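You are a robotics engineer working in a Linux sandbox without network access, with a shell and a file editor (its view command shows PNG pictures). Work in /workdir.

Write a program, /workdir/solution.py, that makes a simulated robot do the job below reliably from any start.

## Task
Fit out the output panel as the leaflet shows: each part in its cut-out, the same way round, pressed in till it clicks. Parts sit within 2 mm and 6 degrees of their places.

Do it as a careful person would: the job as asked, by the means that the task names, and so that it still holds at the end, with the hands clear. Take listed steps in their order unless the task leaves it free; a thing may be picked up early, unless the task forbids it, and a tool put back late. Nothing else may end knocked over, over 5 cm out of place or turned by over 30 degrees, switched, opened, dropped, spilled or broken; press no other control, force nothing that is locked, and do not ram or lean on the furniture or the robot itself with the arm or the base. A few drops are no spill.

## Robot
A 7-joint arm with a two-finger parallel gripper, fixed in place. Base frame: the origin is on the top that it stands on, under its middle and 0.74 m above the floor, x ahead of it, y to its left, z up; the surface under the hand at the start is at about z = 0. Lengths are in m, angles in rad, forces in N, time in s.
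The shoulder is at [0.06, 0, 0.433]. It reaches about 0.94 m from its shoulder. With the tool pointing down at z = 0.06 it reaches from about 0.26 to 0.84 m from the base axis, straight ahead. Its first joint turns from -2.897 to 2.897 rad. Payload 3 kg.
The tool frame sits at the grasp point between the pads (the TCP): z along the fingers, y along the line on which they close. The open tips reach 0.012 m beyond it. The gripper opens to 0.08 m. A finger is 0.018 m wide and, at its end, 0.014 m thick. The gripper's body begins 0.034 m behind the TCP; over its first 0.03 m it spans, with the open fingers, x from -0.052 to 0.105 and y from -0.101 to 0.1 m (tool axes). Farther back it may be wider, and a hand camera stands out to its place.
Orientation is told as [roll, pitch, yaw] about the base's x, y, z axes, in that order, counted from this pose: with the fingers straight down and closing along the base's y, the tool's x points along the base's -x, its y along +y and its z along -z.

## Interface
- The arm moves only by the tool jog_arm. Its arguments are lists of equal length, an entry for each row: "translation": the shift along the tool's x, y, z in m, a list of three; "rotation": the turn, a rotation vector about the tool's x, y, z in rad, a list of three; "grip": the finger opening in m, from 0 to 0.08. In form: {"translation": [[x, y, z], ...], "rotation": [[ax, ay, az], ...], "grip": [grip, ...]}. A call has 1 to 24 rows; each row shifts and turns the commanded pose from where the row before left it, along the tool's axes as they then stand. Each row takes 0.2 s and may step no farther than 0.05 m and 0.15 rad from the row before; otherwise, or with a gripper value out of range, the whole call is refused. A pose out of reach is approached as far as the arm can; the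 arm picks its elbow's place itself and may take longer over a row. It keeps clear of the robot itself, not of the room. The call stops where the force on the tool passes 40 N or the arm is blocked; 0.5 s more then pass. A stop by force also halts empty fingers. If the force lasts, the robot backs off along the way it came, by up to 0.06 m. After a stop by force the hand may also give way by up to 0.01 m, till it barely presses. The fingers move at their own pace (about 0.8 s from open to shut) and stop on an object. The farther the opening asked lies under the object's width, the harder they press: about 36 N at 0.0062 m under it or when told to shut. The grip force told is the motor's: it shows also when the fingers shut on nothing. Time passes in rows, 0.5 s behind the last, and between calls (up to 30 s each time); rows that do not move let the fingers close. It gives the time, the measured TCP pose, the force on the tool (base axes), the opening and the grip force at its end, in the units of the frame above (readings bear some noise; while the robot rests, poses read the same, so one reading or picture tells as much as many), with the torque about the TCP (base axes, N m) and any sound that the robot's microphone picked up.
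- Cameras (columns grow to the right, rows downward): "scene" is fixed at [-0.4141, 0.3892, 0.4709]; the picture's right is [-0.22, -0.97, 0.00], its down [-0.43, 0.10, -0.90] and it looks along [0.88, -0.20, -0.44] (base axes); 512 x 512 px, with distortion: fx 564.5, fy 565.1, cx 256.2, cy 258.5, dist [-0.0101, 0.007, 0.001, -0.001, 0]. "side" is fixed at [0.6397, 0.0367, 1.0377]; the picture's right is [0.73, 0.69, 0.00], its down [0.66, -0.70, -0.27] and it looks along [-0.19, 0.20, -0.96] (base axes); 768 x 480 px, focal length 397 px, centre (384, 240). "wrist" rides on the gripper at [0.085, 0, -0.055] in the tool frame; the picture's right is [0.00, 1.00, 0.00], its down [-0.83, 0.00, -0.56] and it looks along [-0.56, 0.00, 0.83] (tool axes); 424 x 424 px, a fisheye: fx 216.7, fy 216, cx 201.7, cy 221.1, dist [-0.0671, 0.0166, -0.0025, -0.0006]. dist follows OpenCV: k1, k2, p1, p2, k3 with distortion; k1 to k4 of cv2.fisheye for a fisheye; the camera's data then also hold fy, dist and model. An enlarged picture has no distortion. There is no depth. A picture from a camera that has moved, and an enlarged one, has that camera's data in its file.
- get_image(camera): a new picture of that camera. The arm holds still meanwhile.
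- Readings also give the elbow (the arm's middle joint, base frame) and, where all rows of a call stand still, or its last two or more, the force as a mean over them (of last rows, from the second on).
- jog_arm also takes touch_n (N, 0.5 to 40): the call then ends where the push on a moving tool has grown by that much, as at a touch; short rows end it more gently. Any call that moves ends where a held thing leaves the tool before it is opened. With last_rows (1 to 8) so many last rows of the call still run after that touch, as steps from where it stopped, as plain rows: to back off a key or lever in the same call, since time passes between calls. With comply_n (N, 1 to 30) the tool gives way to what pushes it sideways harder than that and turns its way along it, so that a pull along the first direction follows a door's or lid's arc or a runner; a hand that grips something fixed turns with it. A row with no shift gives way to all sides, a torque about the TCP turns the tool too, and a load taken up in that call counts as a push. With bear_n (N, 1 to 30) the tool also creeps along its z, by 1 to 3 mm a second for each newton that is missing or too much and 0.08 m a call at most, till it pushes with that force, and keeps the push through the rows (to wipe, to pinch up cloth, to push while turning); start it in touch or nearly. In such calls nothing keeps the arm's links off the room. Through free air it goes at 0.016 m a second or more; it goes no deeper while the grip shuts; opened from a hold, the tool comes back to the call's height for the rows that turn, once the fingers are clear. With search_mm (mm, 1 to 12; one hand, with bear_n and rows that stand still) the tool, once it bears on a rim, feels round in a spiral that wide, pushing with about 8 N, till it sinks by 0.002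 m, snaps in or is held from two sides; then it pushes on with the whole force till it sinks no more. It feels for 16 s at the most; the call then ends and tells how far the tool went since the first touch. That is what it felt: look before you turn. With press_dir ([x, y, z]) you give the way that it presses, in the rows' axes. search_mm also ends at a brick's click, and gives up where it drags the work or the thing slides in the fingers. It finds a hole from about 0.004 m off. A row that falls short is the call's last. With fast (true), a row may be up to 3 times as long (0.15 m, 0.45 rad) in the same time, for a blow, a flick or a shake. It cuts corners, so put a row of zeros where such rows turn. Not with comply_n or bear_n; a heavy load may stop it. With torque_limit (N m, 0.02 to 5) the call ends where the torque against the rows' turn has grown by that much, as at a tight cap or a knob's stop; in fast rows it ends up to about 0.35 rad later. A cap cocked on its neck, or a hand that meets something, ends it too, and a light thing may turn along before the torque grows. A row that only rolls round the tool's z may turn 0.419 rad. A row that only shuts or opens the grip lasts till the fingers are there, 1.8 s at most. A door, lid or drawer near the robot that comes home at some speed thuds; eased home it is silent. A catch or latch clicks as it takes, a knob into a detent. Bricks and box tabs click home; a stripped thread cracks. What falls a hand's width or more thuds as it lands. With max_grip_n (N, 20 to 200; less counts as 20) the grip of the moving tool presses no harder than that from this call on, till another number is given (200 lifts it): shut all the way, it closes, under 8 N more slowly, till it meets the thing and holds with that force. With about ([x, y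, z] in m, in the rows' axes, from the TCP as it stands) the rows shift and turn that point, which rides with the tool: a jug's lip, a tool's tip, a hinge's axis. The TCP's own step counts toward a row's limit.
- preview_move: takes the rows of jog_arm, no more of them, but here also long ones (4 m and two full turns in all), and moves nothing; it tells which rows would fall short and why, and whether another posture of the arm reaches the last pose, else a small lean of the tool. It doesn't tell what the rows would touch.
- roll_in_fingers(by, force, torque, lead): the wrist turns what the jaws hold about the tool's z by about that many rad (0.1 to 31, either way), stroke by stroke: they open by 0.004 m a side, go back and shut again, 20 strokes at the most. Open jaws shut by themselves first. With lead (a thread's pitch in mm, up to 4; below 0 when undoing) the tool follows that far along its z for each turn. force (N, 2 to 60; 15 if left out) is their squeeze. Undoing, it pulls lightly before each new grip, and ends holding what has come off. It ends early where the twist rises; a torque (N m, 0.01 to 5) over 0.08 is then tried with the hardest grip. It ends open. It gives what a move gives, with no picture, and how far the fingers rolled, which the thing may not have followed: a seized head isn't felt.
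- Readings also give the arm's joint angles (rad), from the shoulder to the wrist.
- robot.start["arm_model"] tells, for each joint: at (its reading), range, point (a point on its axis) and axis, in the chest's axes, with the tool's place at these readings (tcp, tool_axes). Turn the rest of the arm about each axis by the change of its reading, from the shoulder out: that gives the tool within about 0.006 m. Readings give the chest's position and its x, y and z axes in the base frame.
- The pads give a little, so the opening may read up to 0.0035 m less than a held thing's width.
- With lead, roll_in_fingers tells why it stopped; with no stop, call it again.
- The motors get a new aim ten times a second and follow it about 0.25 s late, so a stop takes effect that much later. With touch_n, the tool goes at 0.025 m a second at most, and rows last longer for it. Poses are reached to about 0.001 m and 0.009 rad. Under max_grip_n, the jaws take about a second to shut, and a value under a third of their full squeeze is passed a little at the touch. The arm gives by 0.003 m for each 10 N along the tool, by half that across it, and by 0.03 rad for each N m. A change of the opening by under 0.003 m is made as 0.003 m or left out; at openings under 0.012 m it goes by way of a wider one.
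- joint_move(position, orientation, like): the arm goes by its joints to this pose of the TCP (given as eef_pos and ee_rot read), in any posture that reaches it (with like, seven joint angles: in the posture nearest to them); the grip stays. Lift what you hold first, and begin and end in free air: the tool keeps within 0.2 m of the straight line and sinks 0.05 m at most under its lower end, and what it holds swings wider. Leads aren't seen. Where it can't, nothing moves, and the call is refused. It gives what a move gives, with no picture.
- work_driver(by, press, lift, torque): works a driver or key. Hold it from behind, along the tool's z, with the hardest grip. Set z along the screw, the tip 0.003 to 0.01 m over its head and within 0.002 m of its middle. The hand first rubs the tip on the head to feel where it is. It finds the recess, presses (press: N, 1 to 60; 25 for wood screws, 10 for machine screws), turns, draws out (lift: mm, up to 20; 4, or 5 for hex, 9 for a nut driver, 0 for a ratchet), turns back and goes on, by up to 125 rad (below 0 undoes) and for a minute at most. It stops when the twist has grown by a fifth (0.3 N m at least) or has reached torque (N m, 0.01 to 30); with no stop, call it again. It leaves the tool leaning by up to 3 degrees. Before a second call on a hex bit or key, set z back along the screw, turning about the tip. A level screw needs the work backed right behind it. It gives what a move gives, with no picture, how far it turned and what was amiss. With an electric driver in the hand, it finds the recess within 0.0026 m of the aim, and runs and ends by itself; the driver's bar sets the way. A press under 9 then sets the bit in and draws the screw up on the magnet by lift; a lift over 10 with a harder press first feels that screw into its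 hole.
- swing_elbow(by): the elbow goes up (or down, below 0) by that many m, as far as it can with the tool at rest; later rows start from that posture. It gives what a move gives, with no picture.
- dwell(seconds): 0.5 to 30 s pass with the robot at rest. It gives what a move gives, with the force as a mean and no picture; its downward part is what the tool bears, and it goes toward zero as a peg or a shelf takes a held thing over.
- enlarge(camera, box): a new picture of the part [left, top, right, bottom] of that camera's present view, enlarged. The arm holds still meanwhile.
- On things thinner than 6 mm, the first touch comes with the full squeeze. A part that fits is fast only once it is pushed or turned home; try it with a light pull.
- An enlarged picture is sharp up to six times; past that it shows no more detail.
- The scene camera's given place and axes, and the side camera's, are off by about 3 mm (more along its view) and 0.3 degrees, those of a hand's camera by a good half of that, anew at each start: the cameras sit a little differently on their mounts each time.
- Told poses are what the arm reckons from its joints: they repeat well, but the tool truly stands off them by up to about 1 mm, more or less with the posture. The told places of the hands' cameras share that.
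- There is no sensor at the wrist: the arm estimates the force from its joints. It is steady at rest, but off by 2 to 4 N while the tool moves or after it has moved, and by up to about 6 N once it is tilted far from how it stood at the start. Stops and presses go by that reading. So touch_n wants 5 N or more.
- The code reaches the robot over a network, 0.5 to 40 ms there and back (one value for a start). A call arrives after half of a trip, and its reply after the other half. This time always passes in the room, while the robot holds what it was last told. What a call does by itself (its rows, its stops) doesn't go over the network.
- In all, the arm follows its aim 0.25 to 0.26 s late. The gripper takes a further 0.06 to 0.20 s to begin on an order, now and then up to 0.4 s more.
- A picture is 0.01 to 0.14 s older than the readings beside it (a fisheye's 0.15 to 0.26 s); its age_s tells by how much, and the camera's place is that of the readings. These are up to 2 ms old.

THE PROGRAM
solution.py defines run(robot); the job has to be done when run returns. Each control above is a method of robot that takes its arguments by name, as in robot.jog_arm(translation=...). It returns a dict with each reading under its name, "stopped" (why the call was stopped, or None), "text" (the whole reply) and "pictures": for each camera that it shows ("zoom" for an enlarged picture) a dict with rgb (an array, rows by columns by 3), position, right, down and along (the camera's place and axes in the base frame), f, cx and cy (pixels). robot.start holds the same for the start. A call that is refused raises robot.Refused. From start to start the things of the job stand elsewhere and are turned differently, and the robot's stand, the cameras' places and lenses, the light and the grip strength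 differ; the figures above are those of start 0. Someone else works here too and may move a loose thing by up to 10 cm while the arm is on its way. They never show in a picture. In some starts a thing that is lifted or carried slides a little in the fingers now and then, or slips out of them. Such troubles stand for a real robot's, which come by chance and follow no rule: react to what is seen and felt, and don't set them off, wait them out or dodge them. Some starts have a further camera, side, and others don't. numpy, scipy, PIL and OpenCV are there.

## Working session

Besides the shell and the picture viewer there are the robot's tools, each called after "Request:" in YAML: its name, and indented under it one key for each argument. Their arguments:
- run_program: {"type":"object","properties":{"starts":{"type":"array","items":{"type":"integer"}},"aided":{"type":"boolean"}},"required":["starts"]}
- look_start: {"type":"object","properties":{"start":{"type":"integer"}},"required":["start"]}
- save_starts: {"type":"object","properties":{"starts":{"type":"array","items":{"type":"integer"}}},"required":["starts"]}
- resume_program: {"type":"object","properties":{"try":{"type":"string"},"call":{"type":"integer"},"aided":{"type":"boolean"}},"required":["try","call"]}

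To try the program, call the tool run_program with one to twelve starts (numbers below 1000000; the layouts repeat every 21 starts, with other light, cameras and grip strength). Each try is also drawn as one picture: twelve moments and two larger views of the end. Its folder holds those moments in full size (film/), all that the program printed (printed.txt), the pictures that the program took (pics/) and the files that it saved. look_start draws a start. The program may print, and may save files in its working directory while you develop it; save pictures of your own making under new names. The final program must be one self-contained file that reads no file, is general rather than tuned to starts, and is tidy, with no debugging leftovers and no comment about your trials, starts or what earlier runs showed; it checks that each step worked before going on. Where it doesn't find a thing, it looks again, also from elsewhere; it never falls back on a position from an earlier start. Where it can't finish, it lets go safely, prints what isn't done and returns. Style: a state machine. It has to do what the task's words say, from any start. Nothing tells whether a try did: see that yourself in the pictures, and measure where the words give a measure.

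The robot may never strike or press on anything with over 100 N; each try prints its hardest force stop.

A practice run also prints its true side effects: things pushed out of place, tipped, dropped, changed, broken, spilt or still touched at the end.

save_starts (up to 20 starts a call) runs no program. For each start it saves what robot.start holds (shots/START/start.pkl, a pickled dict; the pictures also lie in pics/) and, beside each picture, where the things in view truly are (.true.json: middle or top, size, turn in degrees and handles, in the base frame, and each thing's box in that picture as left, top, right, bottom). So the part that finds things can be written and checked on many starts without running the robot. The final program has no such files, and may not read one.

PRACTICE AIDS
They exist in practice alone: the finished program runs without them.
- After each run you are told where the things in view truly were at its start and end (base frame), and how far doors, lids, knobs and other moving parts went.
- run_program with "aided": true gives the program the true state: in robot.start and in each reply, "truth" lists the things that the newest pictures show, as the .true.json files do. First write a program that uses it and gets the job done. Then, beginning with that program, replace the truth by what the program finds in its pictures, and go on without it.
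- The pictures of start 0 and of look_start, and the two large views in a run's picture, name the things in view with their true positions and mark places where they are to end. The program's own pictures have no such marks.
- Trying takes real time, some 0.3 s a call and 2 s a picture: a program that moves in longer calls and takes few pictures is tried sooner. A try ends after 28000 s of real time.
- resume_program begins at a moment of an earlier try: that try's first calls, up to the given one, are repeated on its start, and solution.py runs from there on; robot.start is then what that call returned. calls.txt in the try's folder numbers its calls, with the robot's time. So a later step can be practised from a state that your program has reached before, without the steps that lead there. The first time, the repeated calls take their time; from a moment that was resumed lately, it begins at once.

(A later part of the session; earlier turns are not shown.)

View /workdir/v/scene_0.png

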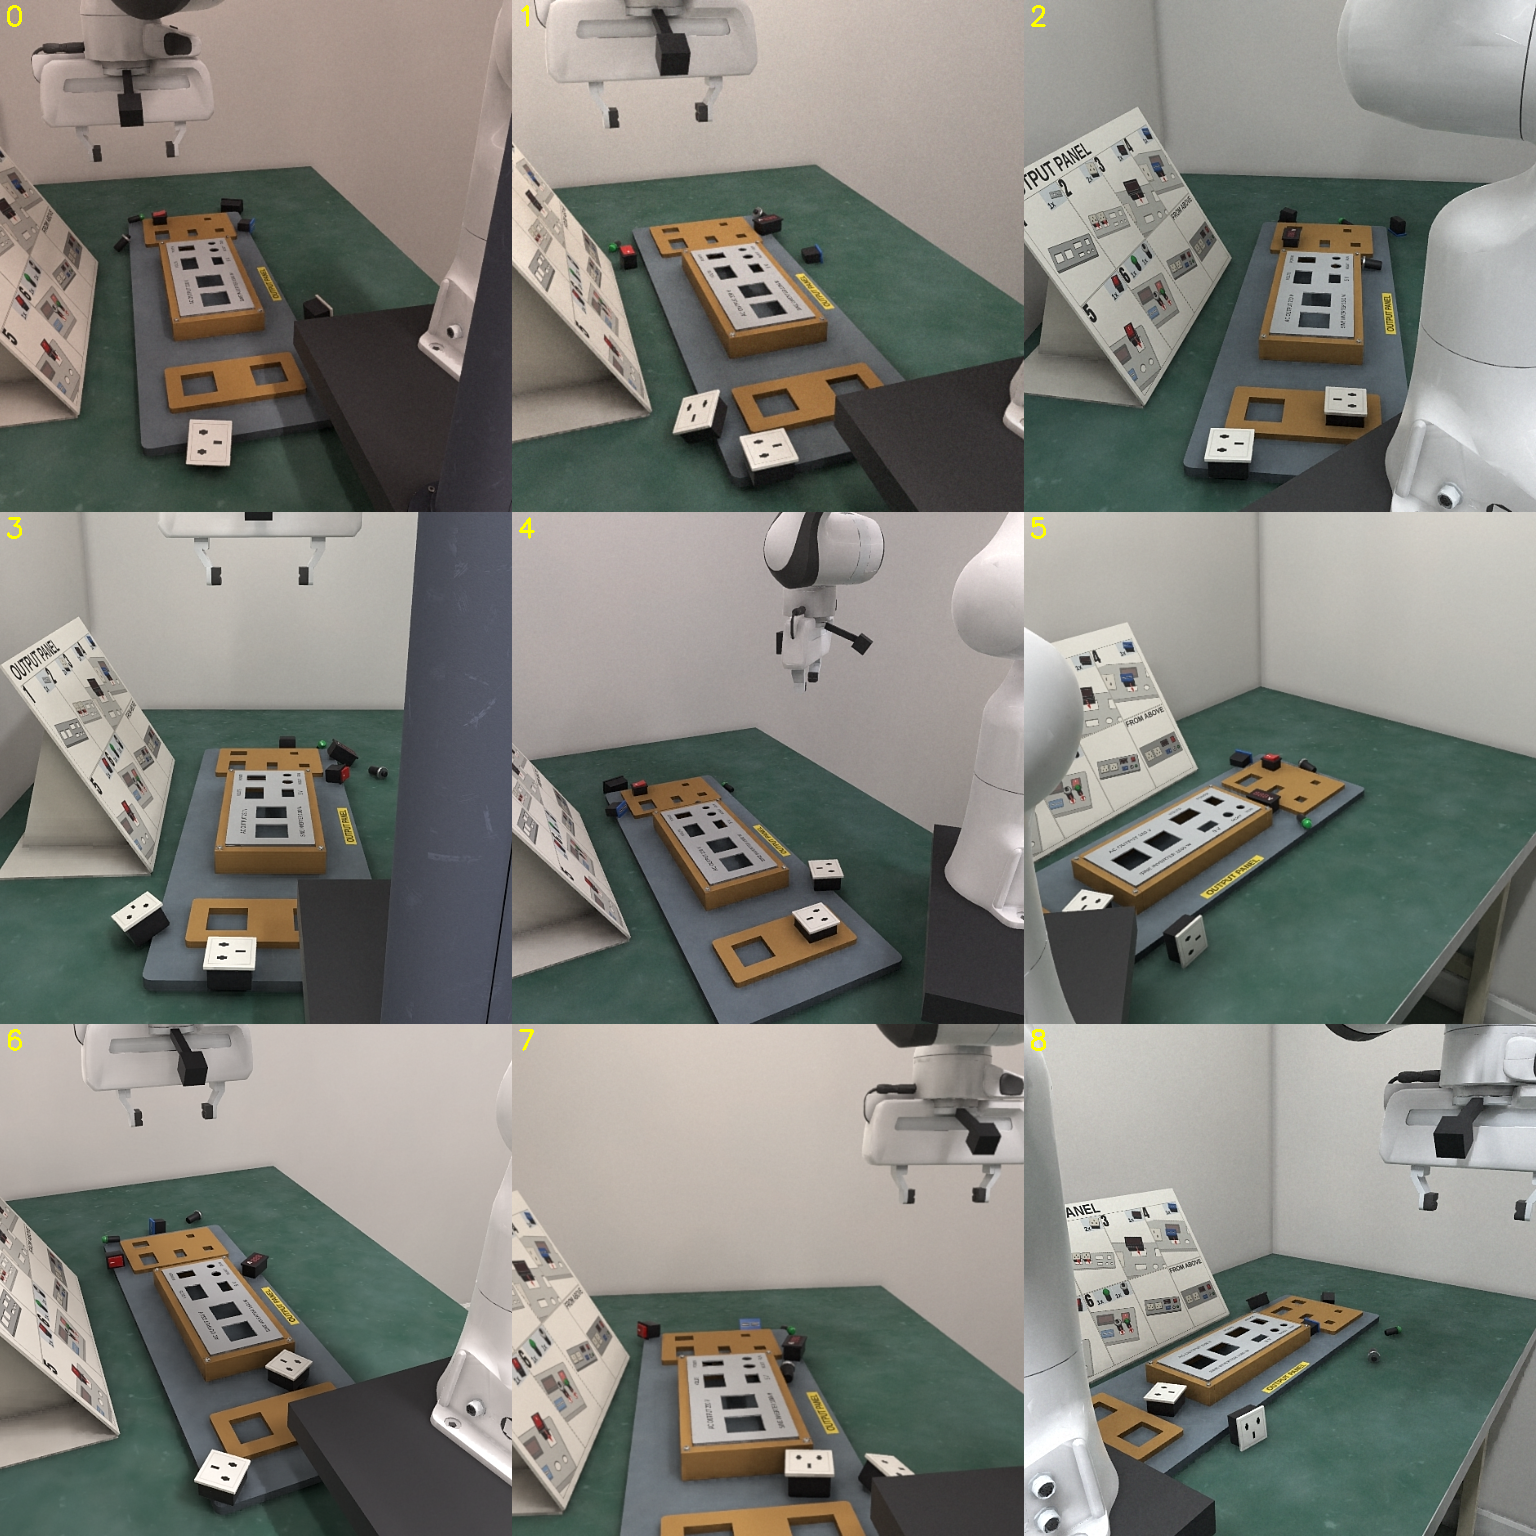

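View /workdir/v/wrist_0.png

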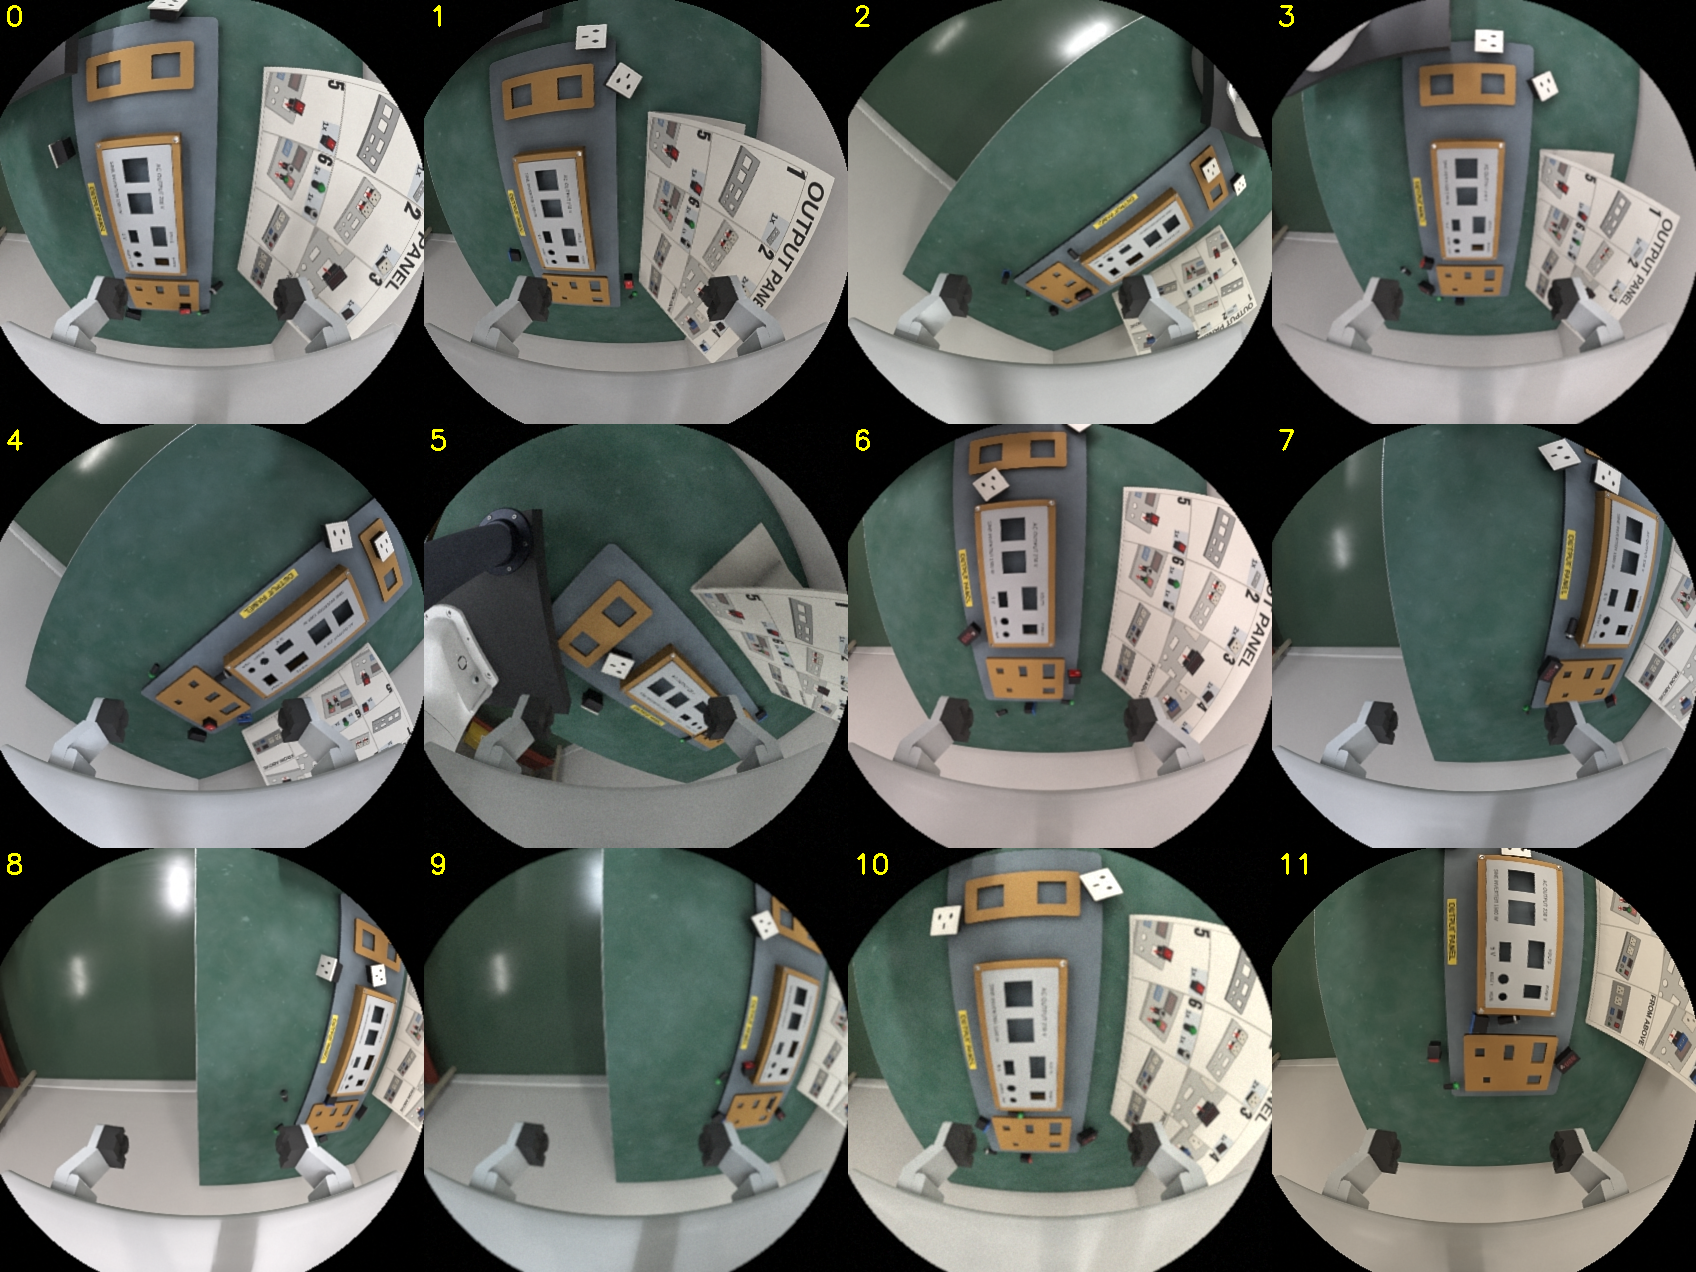

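View /workdir/v/side_0.png

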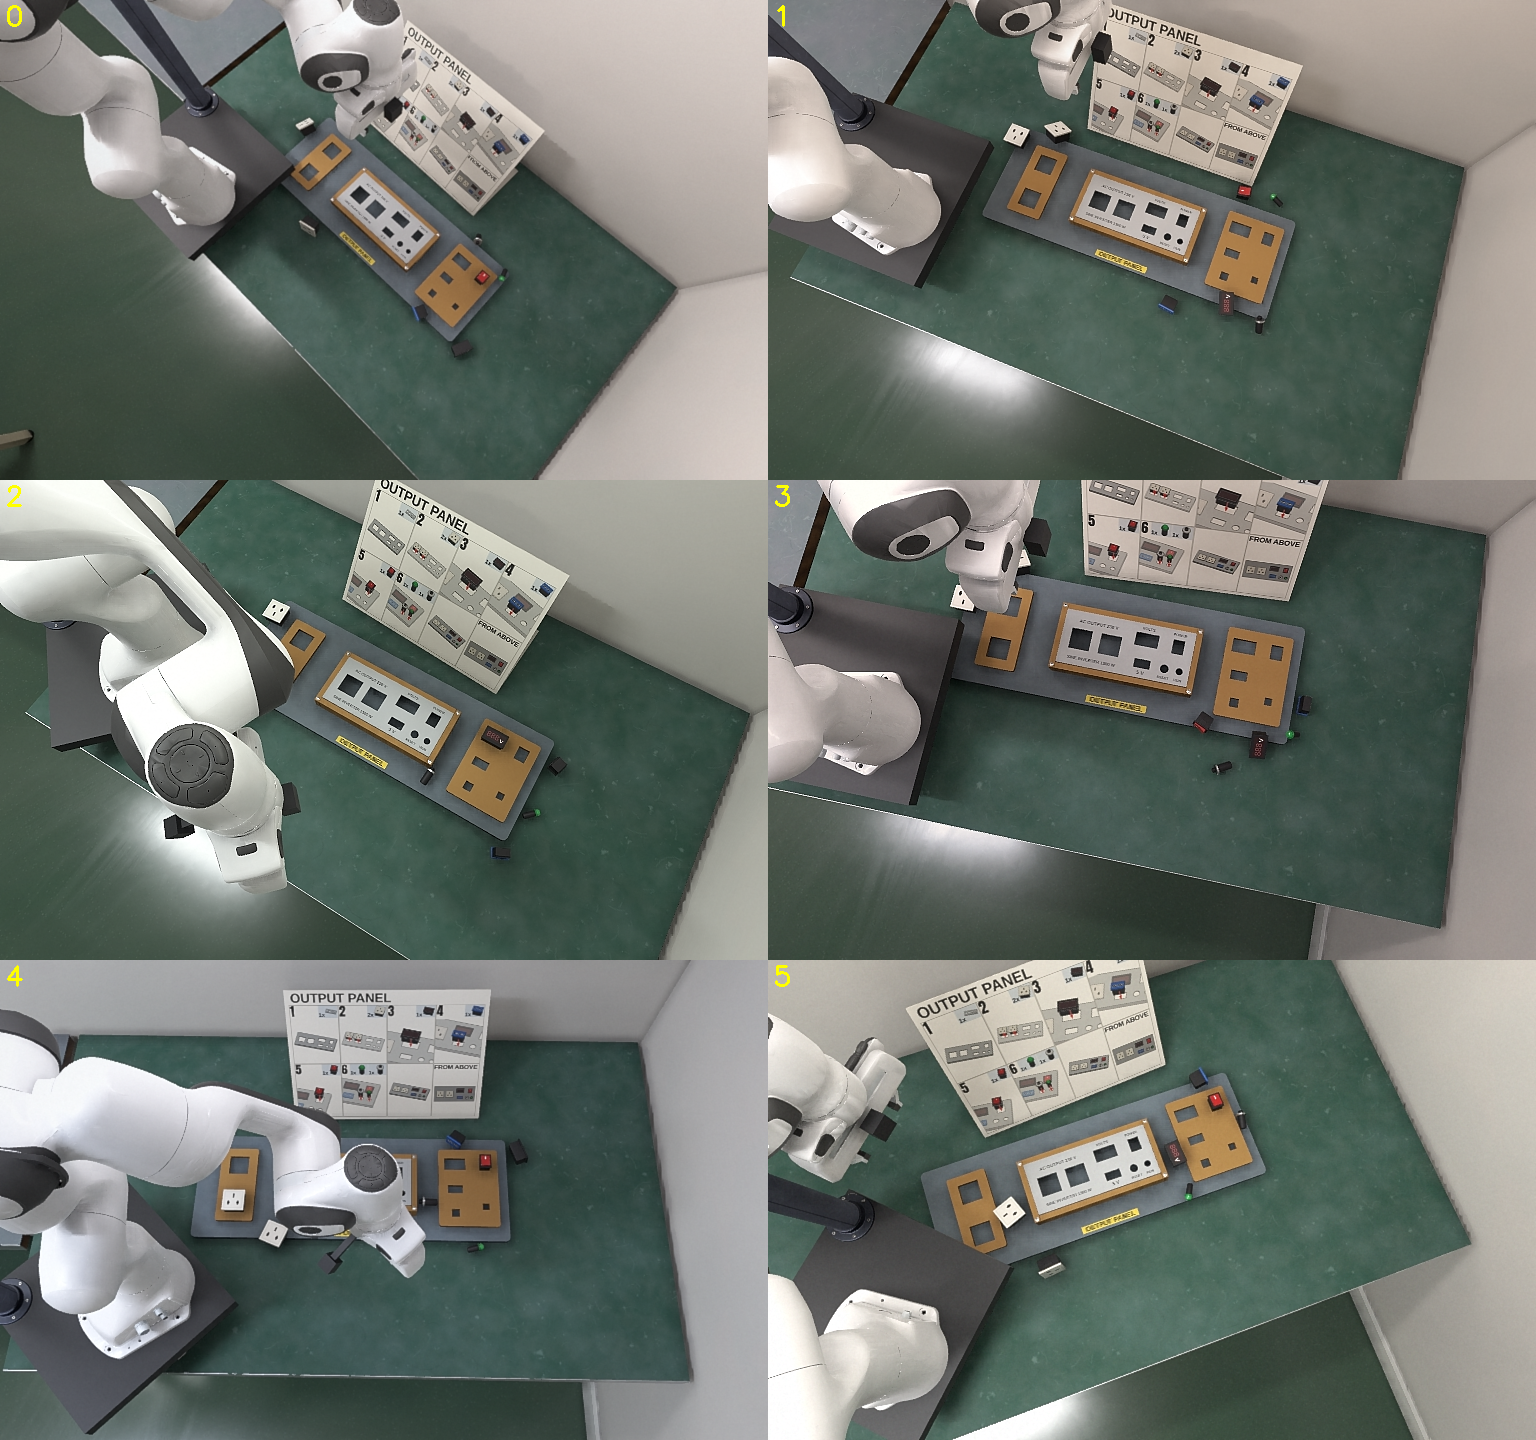

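Request:
save_starts:
  starts: [20,21,22,23,24,25,26,27,28,29,30,31,32,33,34,35,36,37,38,39]

```text
shots/20: start.pkl, pics/000_scene.true.json, pics/000_wrist.true.json, pics/000_side.true.json
shots/21: start.pkl, pics/000_scene.true.json, pics/000_wrist.true.json, pics/000_side.true.json
shots/22: start.pkl, pics/000_scene.true.json, pics/000_wrist.true.json, pics/000_side.true.json
shots/23: start.pkl, pics/000_scene.true.json, pics/000_wrist.true.json, pics/000_side.true.json
shots/24: start.pkl, pics/000_scene.true.json, pics/000_wrist.true.json, pics/000_side.true.json
shots/25: start.pkl, pics/000_scene.true.json, pics/000_wrist.true.json, pics/000_side.true.json
shots/26: start.pkl, pics/000_scene.true.json, pics/000_wrist.true.json, pics/000_side.true.json
shots/27: start.pkl, pics/000_scene.true.json, pics/000_wrist.true.json, pics/000_side.true.json
shots/28: start.pkl, pics/000_scene.true.json, pics/000_wrist.true.json, pics/000_side.true.json
shots/29: start.pkl, pics/000_scene.true.json, pics/000_wrist.true.json, pics/000_side.true.json
shots/30: start.pkl, pics/000_scene.true.json, pics/000_wrist.true.json, pics/000_side.true.json
shots/31: start.pkl, pics/000_scene.true.json, pics/000_wrist.true.json, pics/000_side.true.json
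shots/32: start.pkl, pics/000_scene.true.json, pics/000_wrist.true.json, pics/000_side.true.json
shots/33: start.pkl, pics/000_scene.true.json, pics/000_wrist.true.json, pics/000_side.true.json
shots/34: start.pkl, pics/000_scene.true.json, pics/000_wrist.true.json, pics/000_side.true.json
shots/35: start.pkl, pics/000_scene.true.json, pics/000_wrist.true.json, pics/000_side.true.json
shots/36: start.pkl, pics/000_scene.true.json, pics/000_wrist.true.json, pics/000_side.true.json
shots/37: start.pkl, pics/000_scene.true.json, pics/000_wrist.true.json, pics/000_side.true.json
shots/38: start.pkl, pics/000_scene.true.json, pics/000_wrist.true.json, pics/000_side.true.json
shots/39: start.pkl, pics/000_scene.true.json, pics/000_wrist.true.json, pics/000_side.true.json
```

```bash
cd /workdir; cat > solution.py <<'EOF'
import numpy as np, os, sys, pickle, time
from scipy.spatial.transform import Rotation as Rot
R0=np.diag([-1.,1,-1])
def pose(r): return np.array(r['eef_pos']), Rot.from_euler('xyz',r['ee_rot']).as_matrix()@R0
class B:
    def __init__(s,robot):
        s.robot=robot; s.r=robot.start; s.g=0.08; s.log=[]
    def go(s,p,R,g=None):
        if g is not None: s.g=g
        p0,Ra=pose(s.r)
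        rv=Rot.from_matrix(Ra.T@R).as_rotvec()
        n=int(max(1,np.ceil(np.linalg.norm(p-p0)/0.04),np.ceil(np.linalg.norm(rv)/0.14)))
        T=[];Q=[]
        for i in range(n):
            T.append((Ra.T@((p-p0)/n)).tolist());Q.append((rv/n).tolist());Ra=Ra@Rot.from_rotvec(rv/n).as_matrix()
        for i in range(0,n,24):
            t=time.time()
            s.r=s.robot.jog_arm(translation=T[i:i+24],rotation=Q[i:i+24],grip=[s.g]*len(T[i:i+24]))
            print('jog',time.time()-t,p,s.r['text'],list(s.r.get('pictures',{})))
    def zoom(s,cam,box):
        t=time.time()
        r=s.robot.enlarge(camera=cam,box=box)
        print('zoom',time.time()-t,r['text'],{k:(v if k!='rgb' else v.shape) for k,v in r['pictures']['zoom'].items()})
        s.log.append(r)
def run(robot):
    print(os.getcwd(),os.listdir('.'),os.path.exists('/workdir/shots'),os.cpu_count(),sys.version, [a for a in dir(robot) if a[0]!='_'])
    b=B(robot)
    th={t['name']:t for t in robot.start['truth']} if isinstance(robot.start['truth'],list) else robot.start['truth']
    print(th)
    b.zoom('side',[280,20,500,170])
    b.zoom('side',[330,190,450,330])
    b.zoom('scene',[190,0,370,190])
    c=np.array([0.491,-0.081,0]); Rz=Rot.from_euler('z',-45,degrees=True).as_matrix()
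    R=Rot.from_euler('z',45,degrees=True).as_matrix()@R0
    b.go(c+Rz@np.array([0,0.03,0.25]),R)
    r=robot.get_image(camera='wrist'); print(r['text'])
    b.zoom('wrist',[100,100,300,300])
    for x in (110,180,250):
        for y in (200,260):
            b.zoom('wrist',[x-10,y-10,x+70,y+70])
    pickle.dump(b.log,open('log.pkl','wb'))
EOF
```

```text
(no output)
```

Request:
run_program:
  starts: [4]
  aided: true

```text
start 4: the program ran to its end; ended at 3 s after 12 calls; force stops 0; side effects: none; picture: runs/003_start4/film.png
truly, at the start (base frame, m): mains outlet middle [0.296, -0.054, 0.028], turned -67.0 degrees; mains outlet middle [0.283, 0.064, 0.028], turned -45.0 degrees; volt meter middle [0.815, -0.278, 0.014], turned -115.0 degrees; charging module middle [0.736, -0.162, 0.024], turned -82.0 degrees; rocker switch middle [0.735, -0.247, 0.031], turned -45.0 degrees; reset breaker middle [0.582, -0.224, 0.024], turned -134.0 degrees; pilot lamp middle [0.585, -0.364, 0.008], turned -126.0 degrees; output panel middle [0.491, -0.081, 0.042], turned -45.0 degrees; output panel pallet middle [0.491, -0.081, 0.023], turned -45.0 degrees
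truly, at the end (base frame, m): mains outlet middle [0.296, -0.054, 0.028], turned -67.0 degrees; mains outlet middle [0.283, 0.064, 0.028], turned -45.0 degrees; volt meter middle [0.815, -0.278, 0.014], turned -115.0 degrees; charging module middle [0.736, -0.162, 0.024], turned -82.0 degrees; rocker switch middle [0.735, -0.247, 0.031], turned -45.0 degrees; reset breaker middle [0.582, -0.224, 0.024], turned -134.0 degrees; pilot lamp middle [0.585, -0.364, 0.008], turned -126.0 degrees; output panel middle [0.491, -0.081, 0.042], turned -45.0 degrees; output panel pallet middle [0.491, -0.081, 0.023], turned -45.0 degrees; panel leaflet middle [0.734, 0.06, 0.133], turned -44.0 degrees
.894]
elbow: [0.158, -0.0169, 0.744]
joints allow a turn about the tool's z of: [2.967, -2.793]
chest position: [0.0001, 0.0, 0.4328]
chest axes: [[1.0, 0.0, 0.0], [0.0, 1.0, 0.0], [0.0, 0.0, 1.0]] []
taken
zoom 0.3939042091369629 1.65 times; it has an f, cx and cy of its own {'position': array([ 0.4522, -0.1205,  0.3048]), 'right': array([-0.704 ,  0.7102, -0.0044]), 'down': array([0.5849, 0.5832, 0.5636]), 'along': array([ 0.4029,  0.3942, -0.826 ]), 'f': 357.4, 'cx': 216.2, 'cy': 264.6, 'age_s': 0.211, 'rgb': (424, 424, 3)}
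zoom 0.29364562034606934 4.58 times; it has an f, cx and cy of its own {'position': array([ 0.4522, -0.1206,  0.3047]), 'right': array([-0.7037,  0.7105, -0.0038]), 'down': array([0.5856, 0.5829, 0.5633]), 'along': array([ 0.4023,  0.3942, -0.8263]), 'f': 991.5, 'cx': 523.8, 'cy': 164.7, 'age_s': 0.208, 'rgb': (424, 424, 3)}
zoom 0.28314685821533203 3.96 times; it has an f, cx and cy of its own {'position': array([ 0.4522, -0.1206,  0.3046]), 'right': array([-0.7037,  0.7105, -0.0037]), 'down': array([0.5857, 0.5829, 0.5633]), 'along': array([ 0.4022,  0.3942, -0.8263]), 'f': 858.3, 'cx': 506.8, 'cy': -116.3, 'age_s': 0.214, 'rgb': (424, 424, 3)}
zoom 0.28670430183410645 5.09 times; it has an f, cx and cy of its own {'position': array([ 0.4522, -0.1206,  0.3046]), 'right': array([-0.7037,  0.7105, -0.0039]), 'down': array([0.5856, 0.583 , 0.5633]), 'along': array([ 0.4024,  0.3942, -0.8263]), 'f': 1103.5, 'cx': 166.8, 'cy': 163.2, 'age_s': 0.211, 'rgb': (424, 424, 3)}
zoom 0.2817957401275635 4.43 times; it has an f, cx and cy of its own {'position': array([ 0.4522, -0.1206,  0.3046]), 'right': array([-0.7037,  0.7105, -0.004 ]), 'down': array([0.5855, 0.583 , 0.5634]), 'along': array([ 0.4025,  0.3941, -0.8262]), 'f': 960.0, 'cx': 168.9, 'cy': -129.5, 'age_s': 0.185, 'rgb': (424, 424, 3)}
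zoom 0.28893017768859863 4.26 times; it has an f, cx and cy of its own {'position': array([ 0.4522, -0.1207,  0.3046]), 'right': array([-0.7037,  0.7105, -0.004 ]), 'down': array([0.5855, 0.583 , 0.5634]), 'along': array([ 0.4025,  0.3941, -0.8262]), 'f': 924.0, 'cx': -165.9, 'cy': 166.1, 'age_s': 0.191, 'rgb': (424, 424, 3)}
zoom 0.29939794540405273 3.68 times; it has an f, cx and cy of its own {'position': array([ 0.4522, -0.1207,  0.3046]), 'right': array([-0.7037,  0.7105, -0.004 ]), 'down': array([0.5855, 0.583 , 0.5634]), 'along': array([ 0.4025,  0.3941, -0.8262]), 'f': 797.5, 'cx': -144.2, 'cy': -104.8, 'age_s': 0.188, 'rgb': (424, 424, 3)}
```

```bash
cd /workdir; ls -R runs/003_start4 | head -70; head -c 5000 runs/003_start4/printed.txt; cat runs/003_start4/calls.txt | cut -c1-200; python3 -c "
import json,pickle
for s in (0,21,1,22,2,23,20):
    d=pickle.load(open(f'shots/{s}/start.pkl','rb'))
    print('==',s,d['eef_pos'],d['ee_rot'],list(d['pictures']), d['pictures']['scene']['position'], d['pictures'].get('side',{}).get('position'), d['pictures']['wrist']['f'],d['pictures']['wrist']['cx'],d['pictures']['wrist']['cy'],d['pictures']['wrist']['dist'])
    seen={}
    for c in ['scene','wrist','side']:
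        try:
            t=json.load(open(f'shots/{s}/pics/000_{c}.true.json'))
        except: continue
        for th in t['things']:
            seen[(th['name'],tuple(th['centre']))]=th
    for k,th in sorted(seen.items()):
        print('   ',th['name'].ljust(20),th['centre'],'yaw',th['yaw'],'tilt',th['tilt'])
"
```

```text
runs/003_start4:
calls.txt
film
film.png
log.pkl
pics
printed.txt
solution.py

runs/003_start4/film:
00_0s.png
01_0s.png
02_0s.png
03_0s.png
04_0s.png
05_0s.png
06_3s.png
07_3s.png
08_3s.png
09_3s.png
10_3s.png
11_3s.png

runs/003_start4/pics:
000_scene.json
000_scene.png
000_side.json
000_side.png
000_wrist.json
000_wrist.png
001_zoom.json
001_zoom.png
002_zoom.json
002_zoom.png
003_zoom.json
003_zoom.png
005_wrist.json
005_wrist.png
006_zoom.json
006_zoom.png
007_zoom.json
007_zoom.png
008_zoom.json
008_zoom.png
009_zoom.json
009_zoom.png
010_zoom.json
010_zoom.png
011_zoom.json
011_zoom.png
012_zoom.json
012_zoom.png
/workdir/runs/003_start4 ['.link', 'solution.py', 'printed.txt', 'pics'] True 2 3.13.15 (main, Aug  5 2026, 12:25:43) [GCC 15.3.0] ['Refused', 'start']
{'mains outlet': {'name': 'mains outlet', 'centre': [0.283, 0.064, 0.028], 'size': [0.046, 0.046, 0.028], 'yaw': -45.0, 'tilt': 0, 'foot_top_z': [0.014, 0.042]}, 'volt meter': {'name': 'volt meter', 'centre': [0.815, -0.278, 0.014], 'size': [0.05, 0.031, 0.026], 'yaw': -115.0, 'tilt': 83, 'foot_top_z': [-0.003, 0.031]}, 'charging module': {'name': 'charging module', 'centre': [0.736, -0.162, 0.024], 'size': [0.036, 0.022, 0.03], 'yaw': -82.0, 'tilt': 84, 'foot_top_z': [0.011, 0.036]}, 'rocker switch': {'name': 'rocker switch', 'centre': [0.735, -0.247, 0.031], 'size': [0.026, 0.032, 0.033], 'yaw': -45.0, 'tilt': 0, 'foot_top_z': [0.014, 0.047]}, 'reset breaker': {'name': 'reset breaker',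 'centre': [0.582, -0.224, 0.024], 'size': [0.022, 0.021, 0.039], 'yaw': -134.0, 'tilt': 84, 'foot_top_z': [0.011, 0.036]}, 'pilot lamp': {'name': 'pilot lamp', 'centre': [0.585, -0.364, 0.008], 'size': [0.017, 0.017, 0.034], 'yaw': -126.0, 'tilt': 85, 'foot_top_z': [-0.006, 0.021]}, 'output panel': {'name': 'output panel', 'centre': [0.491, -0.081, 0.042], 'size': [0.256, 0.108, 0.012], 'yaw': -45.0, 'tilt': 0, 'foot_top_z': [0.036, 0.048]}, 'output panel pallet': {'name': 'output panel pallet', 'centre': [0.491, -0.081, 0.023], 'size': [0.68, 0.24, 0.045], 'yaw': -45.0, 'tilt': 0, 'foot_top_z': [0.0, 0.045]}}
zoom 0.5634117126464844 3.20 times; it has an f, cx and cy of its own {'position': array([ 0.1451, -0.536 ,  1.3397]), 'right': array([ 0.7181, -0.696 ,  0.    ]), 'down': array([-0.6449, -0.6654, -0.3759]), 'along': array([ 0.2616,  0.2699, -0.9267]), 'f': 2110.1, 'cx': 364.8, 'cy': 704.0, 'age_s': 0.031, 'rgb': (480, 768, 3)}
zoom 0.5150866508483887 3.43 times; it has an f, cx and cy of its own {'position': array([ 0.1451, -0.536 ,  1.3397]), 'right': array([ 0.7181, -0.696 ,  0.    ]), 'down': array([-0.6449, -0.6654, -0.3759]), 'along': array([ 0.2616,  0.2699, -0.9267]), 'f': 2260.8, 'cx': 363.4, 'cy': 171.4, 'age_s': 0.038, 'rgb': (480, 768, 3)}
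zoom 0.358884334564209 2.68 times; it has an f, cx and cy of its own {'position': array([0.1724, 0.5986, 0.4597]), 'right': array([-0.9498, -0.3128,  0.    ]), 'down': array([-0.1145,  0.3478, -0.9305]), 'along': array([ 0.2911, -0.8838, -0.3662]), 'f': 1362.2, 'cx': 191.3, 'cy': 695.7, 'age_s': 0.032, 'rgb': (512, 512, 3)}
jog 1.335808515548706 [ 0.5122132 -0.0597868  0.25     ] time_s: 2.8
eef_pos: [0.5119, -0.0604, 0.2505]
ee_rot: [-0.002, 0.0, 0.78]
wrist_force: [0.7, -1.6, -2.2]
wrist_torque: [0.22, 0.09, -0.14]
opening: 0.08
grasp_force: 0.1
joint angles: [-0.368, 0.054, 0.232, 2.548, -0.026, 0.539, -0.894]
elbow: [0.158, -0.0169, 0.744]
joints allow a turn about the tool's z of: [2.967, -2.793]
chest position: [0.0001, 0.0, 0.4328]
chest axes: [[1.0, 0.0, 0.0], [0.0, 1.0, 0.0], [0.0, 0.0, 1.0]] []
taken
zoom 0.3939042091369629 1.65 times; it has an f, cx and cy of its own {'position': array([ 0.4522, -0.1205,  0.3048]), 'right': array([-0.704 ,  0.7102, -0.0044]), 'down': array([0.5849, 0.5832, 0.5636]), 'along': array([ 0.4029,  0.3942, -0.826 ]), 'f': 357.4, 'cx': 216.2, 'cy': 264.6, 'age_s': 0.211, 'rgb': (424, 424, 3)}
zoom 0.29364562034606934 4.58 times; it has an f, cx and cy of its own {'position': array([ 0.4522, -0.1206,  0.3047]), 'right': array([-0.7037,  0.7105, -0.0038]), 'down': array([0.5856, 0.5829, 0.5633]), 'along': array([ 0.4023,  0.3942, -0.8263]), 'f': 991.5, 'cx': 523.8, 'cy': 164.7, 'age_s': 0.208, 'rgb': (424, 424, 3)}
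zoom 0.28314685821533203 3.96 times; it has an f, cx and cy of its own {'position': array([ 0.4522, -0.1206,  0.3046]), 'right': array([-0.7037,  0.7105, -0.0037]), 'down': array([0.5857, 0.5829, 0.5633]), 'along': array([ 0.4022,  0.3942, -0.8263]), 'f': 858.3, 'cx': 506.8, 'cy': -116.3, 'age_s': 0.214, 'rgb': (424, 424, 3)}
zoom 0.28670430183410645 5.09 times; it has an f, cx and cy of its own {'position': array([ 0.4522, -0.1206,  0.3046]), 'right': array([-0.7037,  0.7105, -0.0039]), 'down': array([0.5856, 0.583 , 0.5633]), 'along': array([ 0.4024,  0.3942, -0.8263]), 'f': 1103.5, 'cx': 166.8, 'cy': 163.2, 'age_s': 0.211, 'rgb': (424, 424, 3)}
zoom 0.2817957401275635 4.43 times; it has an f, cx and cy of its own {'position': array([ 0.4522, -0.1206,  0.3046]), 'right': array([-0.7037,  0.7105, -0.004 ]), 'down': array([0.5855, 0.583 , 0.5634]), 'along': array([ 0.4025,  0.3941, -0.8262]), 'f': 960.0, 'cx': 168.9, 'cy': -129.5, 'age_s': 0.185, 'rgb': (424, 424, 3)}
zoom 0.28893017768859863 4.26 times; it has an f, cx and cy of its own {'position': array([ 0.4522, -0.1207,  0.3046]), 'right': array([-0.7037,  0.7105, -0.004 ]), 'down': array([0.5855, 0.583 , 0.5634]), 'along': array([ 0.4025,  0.3941, -0.8262]), 'f': 924.0, 'cx': -165.9, 'cy': 166.1, 'age_s': 0.191, 'rgb': (424, 424, 3)}
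zoom 0.29939794540405273 3.68 times; it has an f, cx and cy of its own {'position': arr1 0.1 s enlarge
2 0.1 s enlarge
3 0.1 s enlarge
4 2.8 s jog_arm
5 2.9 s get_image
6 2.9 s enlarge
7 3.0 s enlarge
8 3.0 s enlarge
9 3.0 s enlarge
10 3.1 s enlarge
11 3.1 s enlarge
12 3.1 s enlarge
== 0 [0.2939, 0.3859, 0.2865] [0.0, 0.0, -0.002] ['scene', 'wrist', 'side'] [-0.4141  0.3892  0.4709] [0.6397 0.0367 1.0377] 216.7 201.7 221.1 [-0.0671  0.0166 -0.0025 -0.0006]
    charging module      [0.639, 0.173, 0.024] yaw -24.0 tilt 90
    mains outlet         [0.049, 0.336, 0.023] yaw 165.0 tilt 40
    mains outlet         [0.272, 0.14, 0.021] yaw 101.0 tilt 82
    output panel         [0.405, 0.29, 0.042] yaw 0.0 tilt 0
    output panel pallet  [0.405, 0.29, 0.023] yaw 0.0 tilt 0
    panel leaflet        [0.362, 0.571, 0.133] yaw -2.0 tilt 0
    pilot lamp           [0.732, 0.392, 0.022] yaw 16.0 tilt 85
    reset breaker        [0.623, 0.422, 0.017] yaw 23.0 tilt 53
    rocker switch        [0.695, 0.345, 0.031] yaw 0.0 tilt 0
    volt meter           [0.773, 0.179, 0.014] yaw 67.0 tilt 83
== 21 [0.4516, 0.3305, 0.3445] [0.0, 0.0, 0.0] ['scene', 'wrist', 'side'] [-0.4095  0.3289  0.5156] [ 0.4854 -0.0849  1.0321] 216.7 201.7 221.1 [-0.0671  0.0166 -0.0025 -0.0006]
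    charging module      [0.639, 0.173, 0.024] yaw -24.0 tilt 90
    mains outlet         [0.049, 0.336, 0.023] yaw 165.0 tilt 40
    mains outlet         [0.272, 0.14, 0.021] yaw 101.0 tilt 82
    output panel         [0.405, 0.29, 0.042] yaw 0.0 tilt 0
    output panel pallet  [0.405, 0.29, 0.023] yaw 0.0 tilt 0
    panel leaflet        [0.362, 0.572, 0.133] yaw -2.0 tilt 0
    pilot lamp           [0.732, 0.393, 0.022] yaw 16.0 tilt 85
    reset breaker        [0.623, 0.423, 0.017] yaw 23.0 tilt 53
    rocker switch        [0.695, 0.345, 0.031] yaw 0.0 tilt 0
    volt meter           [0.773, 0.179, 0.014] yaw 67.0 tilt 83
== 1 [0.3584, 0.3269, 0.3277] [0.0, 0.0, 0.0] ['scene', 'wrist', 'side'] [-0.2934  0.4364  0.4608] [ 0.6593 -0.1293  1.0596] 216.7 201.7 221.1 [-0.0671  0.0166 -0.0025 -0.0006]
    charging module      [0.637, 0.031, 0.01] yaw 172.0 tilt 84
    mains outlet         [0.167, 0.274, 0.028] yaw 178.0 tilt 0
    mains outlet         [0.25, 0.319, 0.025] yaw 55.0 tilt 31
    output panel         [0.505, 0.19, 0.042] yaw 0.0 tilt 0
    output panel pallet  [0.505, 0.19, 0.023] yaw 0.0 tilt 0
    panel leaflet        [0.515, 0.459, 0.133] yaw 0.0 tilt 0
    pilot lamp           [0.788, 0.348, 0.008] yaw 82.0 tilt 85
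    reset breaker        [0.834, 0.058, 0.017] yaw -158.0 tilt 53
    rocker switch        [0.711, 0.334, 0.017] yaw 97.0 tilt 0
    volt meter           [0.752, 0.072, 0.027] yaw 106.0 tilt 0
== 22 [0.3707, 0.4083, 0.3652] [0.0, 0.0, 0.0] ['scene', 'wrist', 'side'] [-0.3251  0.2932  0.483 ] [ 1.0187 -0.3142  0.7788] 216.7 201.7 221.1 [-0.0671  0.0166 -0.0025 -0.0006]
    charging module      [0.637, 0.031, 0.01] yaw 172.0 tilt 84
    mains outlet         [0.167, 0.274, 0.028] yaw 178.0 tilt 0
    mains outlet         [0.249, 0.319, 0.025] yaw 55.0 tilt 31
    output panel         [0.505, 0.19, 0.042] yaw 0.0 tilt 0
    output panel pallet  [0.505, 0.19, 0.023] yaw 0.0 tilt 0
    panel leaflet        [0.515, 0.459, 0.133] yaw 0.0 tilt 0
    pilot lamp           [0.788, 0.348, 0.008] yaw 82.0 tilt 85
    reset breaker        [0.834, 0.058, 0.017] yaw -158.0 tilt 53
    rocker switch        [0.711, 0.334, 0.017] yaw 97.0 tilt 0
    volt meter           [0.752, 0.072, 0.027] yaw 106.0 tilt 0
== 2 [0.2275, -0.4113, 0.3501] [-0.002, 0.0, 0.002] ['scene', 'wrist', 'side'] [-0.1517  0.3787  0.4792] [ 0.3571 -0.5475  1.036 ] 216.7 201.7 221.1 [-0.0671  0.0166 -0.0025 -0.0006]
    charging module      [0.597, -0.53, 0.015] yaw -20.0 tilt 180
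    mains outlet         [0.247, -0.042, 0.028] yaw -45.0 tilt 0
    mains outlet         [0.271, 0.097, 0.028] yaw 138.0 tilt 0
    output panel         [0.456, -0.187, 0.042] yaw -45.0 tilt 0
    pilot lamp           [0.682, -0.473, 0.008] yaw -85.0 tilt 85
    reset breaker        [0.499, -0.348, 0.024] yaw 131.0 tilt 84
    rocker switch        [0.766, -0.393, 0.014] yaw -63.0 tilt 171
    volt meter           [0.654, -0.308, 0.027] yaw -45.0 tilt 0
== 23 [0.499, 0.1929, 0.2794] [0.0, 0.0, 0.0] ['scene', 'wrist', 'side'] [ 0.3961 -1.0056  0.4934] [ 0.134  -0.2456  1.004 ] 216.7 201.7 221.1 [-0.0671  0.0166 -0.0025 -0.0006]
    charging module      [0.597, -0.53, 0.015] yaw -20.0 tilt 180
    mains outlet         [0.247, -0.042, 0.028] yaw -45.0 tilt 0
    mains outlet         [0.271, 0.097, 0.028] yaw 138.0 tilt 0
    output panel         [0.456, -0.187, 0.042] yaw -45.0 tilt 0
    panel leaflet        [0.634, 0.016, 0.133] yaw -49.0 tilt 0
    pilot lamp           [0.682, -0.473, 0.008] yaw -85.0 tilt 85
    reset breaker        [0.499, -0.348, 0.024] yaw 131.0 tilt 84
    rocker switch        [0.766, -0.393, 0.014] yaw -63.0 tilt 171
    volt meter           [0.654, -0.308, 0.027] yaw -45.0 tilt 0
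== 20 [0.3741, 0.2435, 0.357] [0.0, 0.0, 0.002] ['scene', 'wrist', 'side'] [-0.3497  0.5452  0.384 ] [ 0.9561 -0.1133  0.8415] 216.7 201.7 221.1 [-0.0671  0.0166 -0.0025 -0.0006]
    charging module      [0.628, 0.404, 0.024] yaw 9.0 tilt 81
    mains outlet         [0.11, 0.401, 0.028] yaw -128.0 tilt 0
    mains outlet         [0.213, 0.191, 0.028] yaw -62.0 tilt 0
    output panel         [0.405, 0.29, 0.042] yaw 0.0 tilt 0
    output panel pallet  [0.405, 0.29, 0.023] yaw 0.0 tilt 0
    panel leaflet        [0.381, 0.558, 0.133] yaw -2.0 tilt 0
    pilot lamp           [0.789, 0.187, 0.008] yaw 164.0 tilt 85
    reset breaker        [0.687, 0.42, 0.017] yaw -27.0 tilt 53
    rocker switch        [0.571, 0.283, 0.026] yaw -180.0 tilt 85
    volt meter           [0.566, 0.193, 0.027] yaw -42.0 tilt 0
```

View /workdir/runs/003_start4/pics/001_zoom.png

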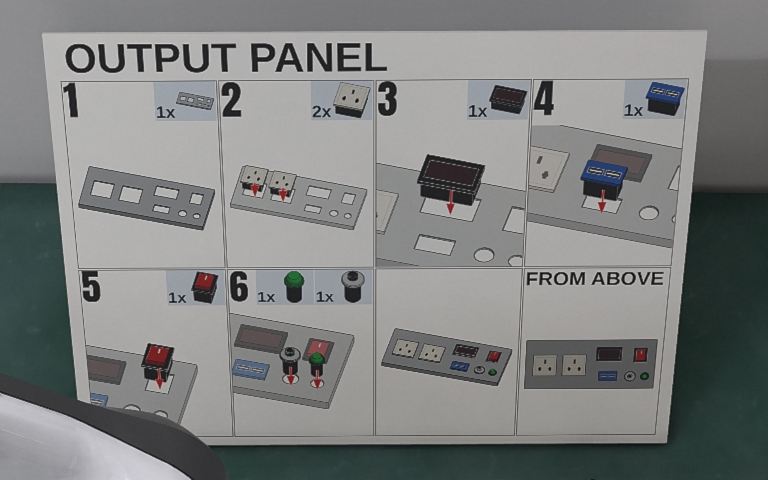

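```bash
cd /workdir; cat > mont.py <<'EOF'
import sys,cv2,numpy as np
out=sys.argv[1]; n=int(sys.argv[2]); sc=float(sys.argv[3])
ims=[]
for f in sys.argv[4:]:
    im=cv2.imread(f); im=cv2.resize(im,None,fx=sc,fy=sc,interpolation=cv2.INTER_AREA if sc<1 else cv2.INTER_CUBIC)
    cv2.putText(im,f.split('/')[-1][:-4],(3,14),0,0.5,(0,255,255),1); ims.append(im)
h=max(i.shape[0] for i in ims); w=max(i.shape[1] for i in ims)
ims=[cv2.copyMakeBorder(i,0,h-i.shape[0],0,w-i.shape[1],0) for i in ims]
while len(ims)%n: ims.append(np.zeros_like(ims[0]))
cv2.imwrite(out,np.vstack([np.hstack(ims[i:i+n]) for i in range(0,len(ims),n)]))
EOF
python3 mont.py v/m.png 3 1 runs/003_start4/pics/0{03,05,06,07,08,09,10,11,12}_*.png
```

```text
(no output)
```

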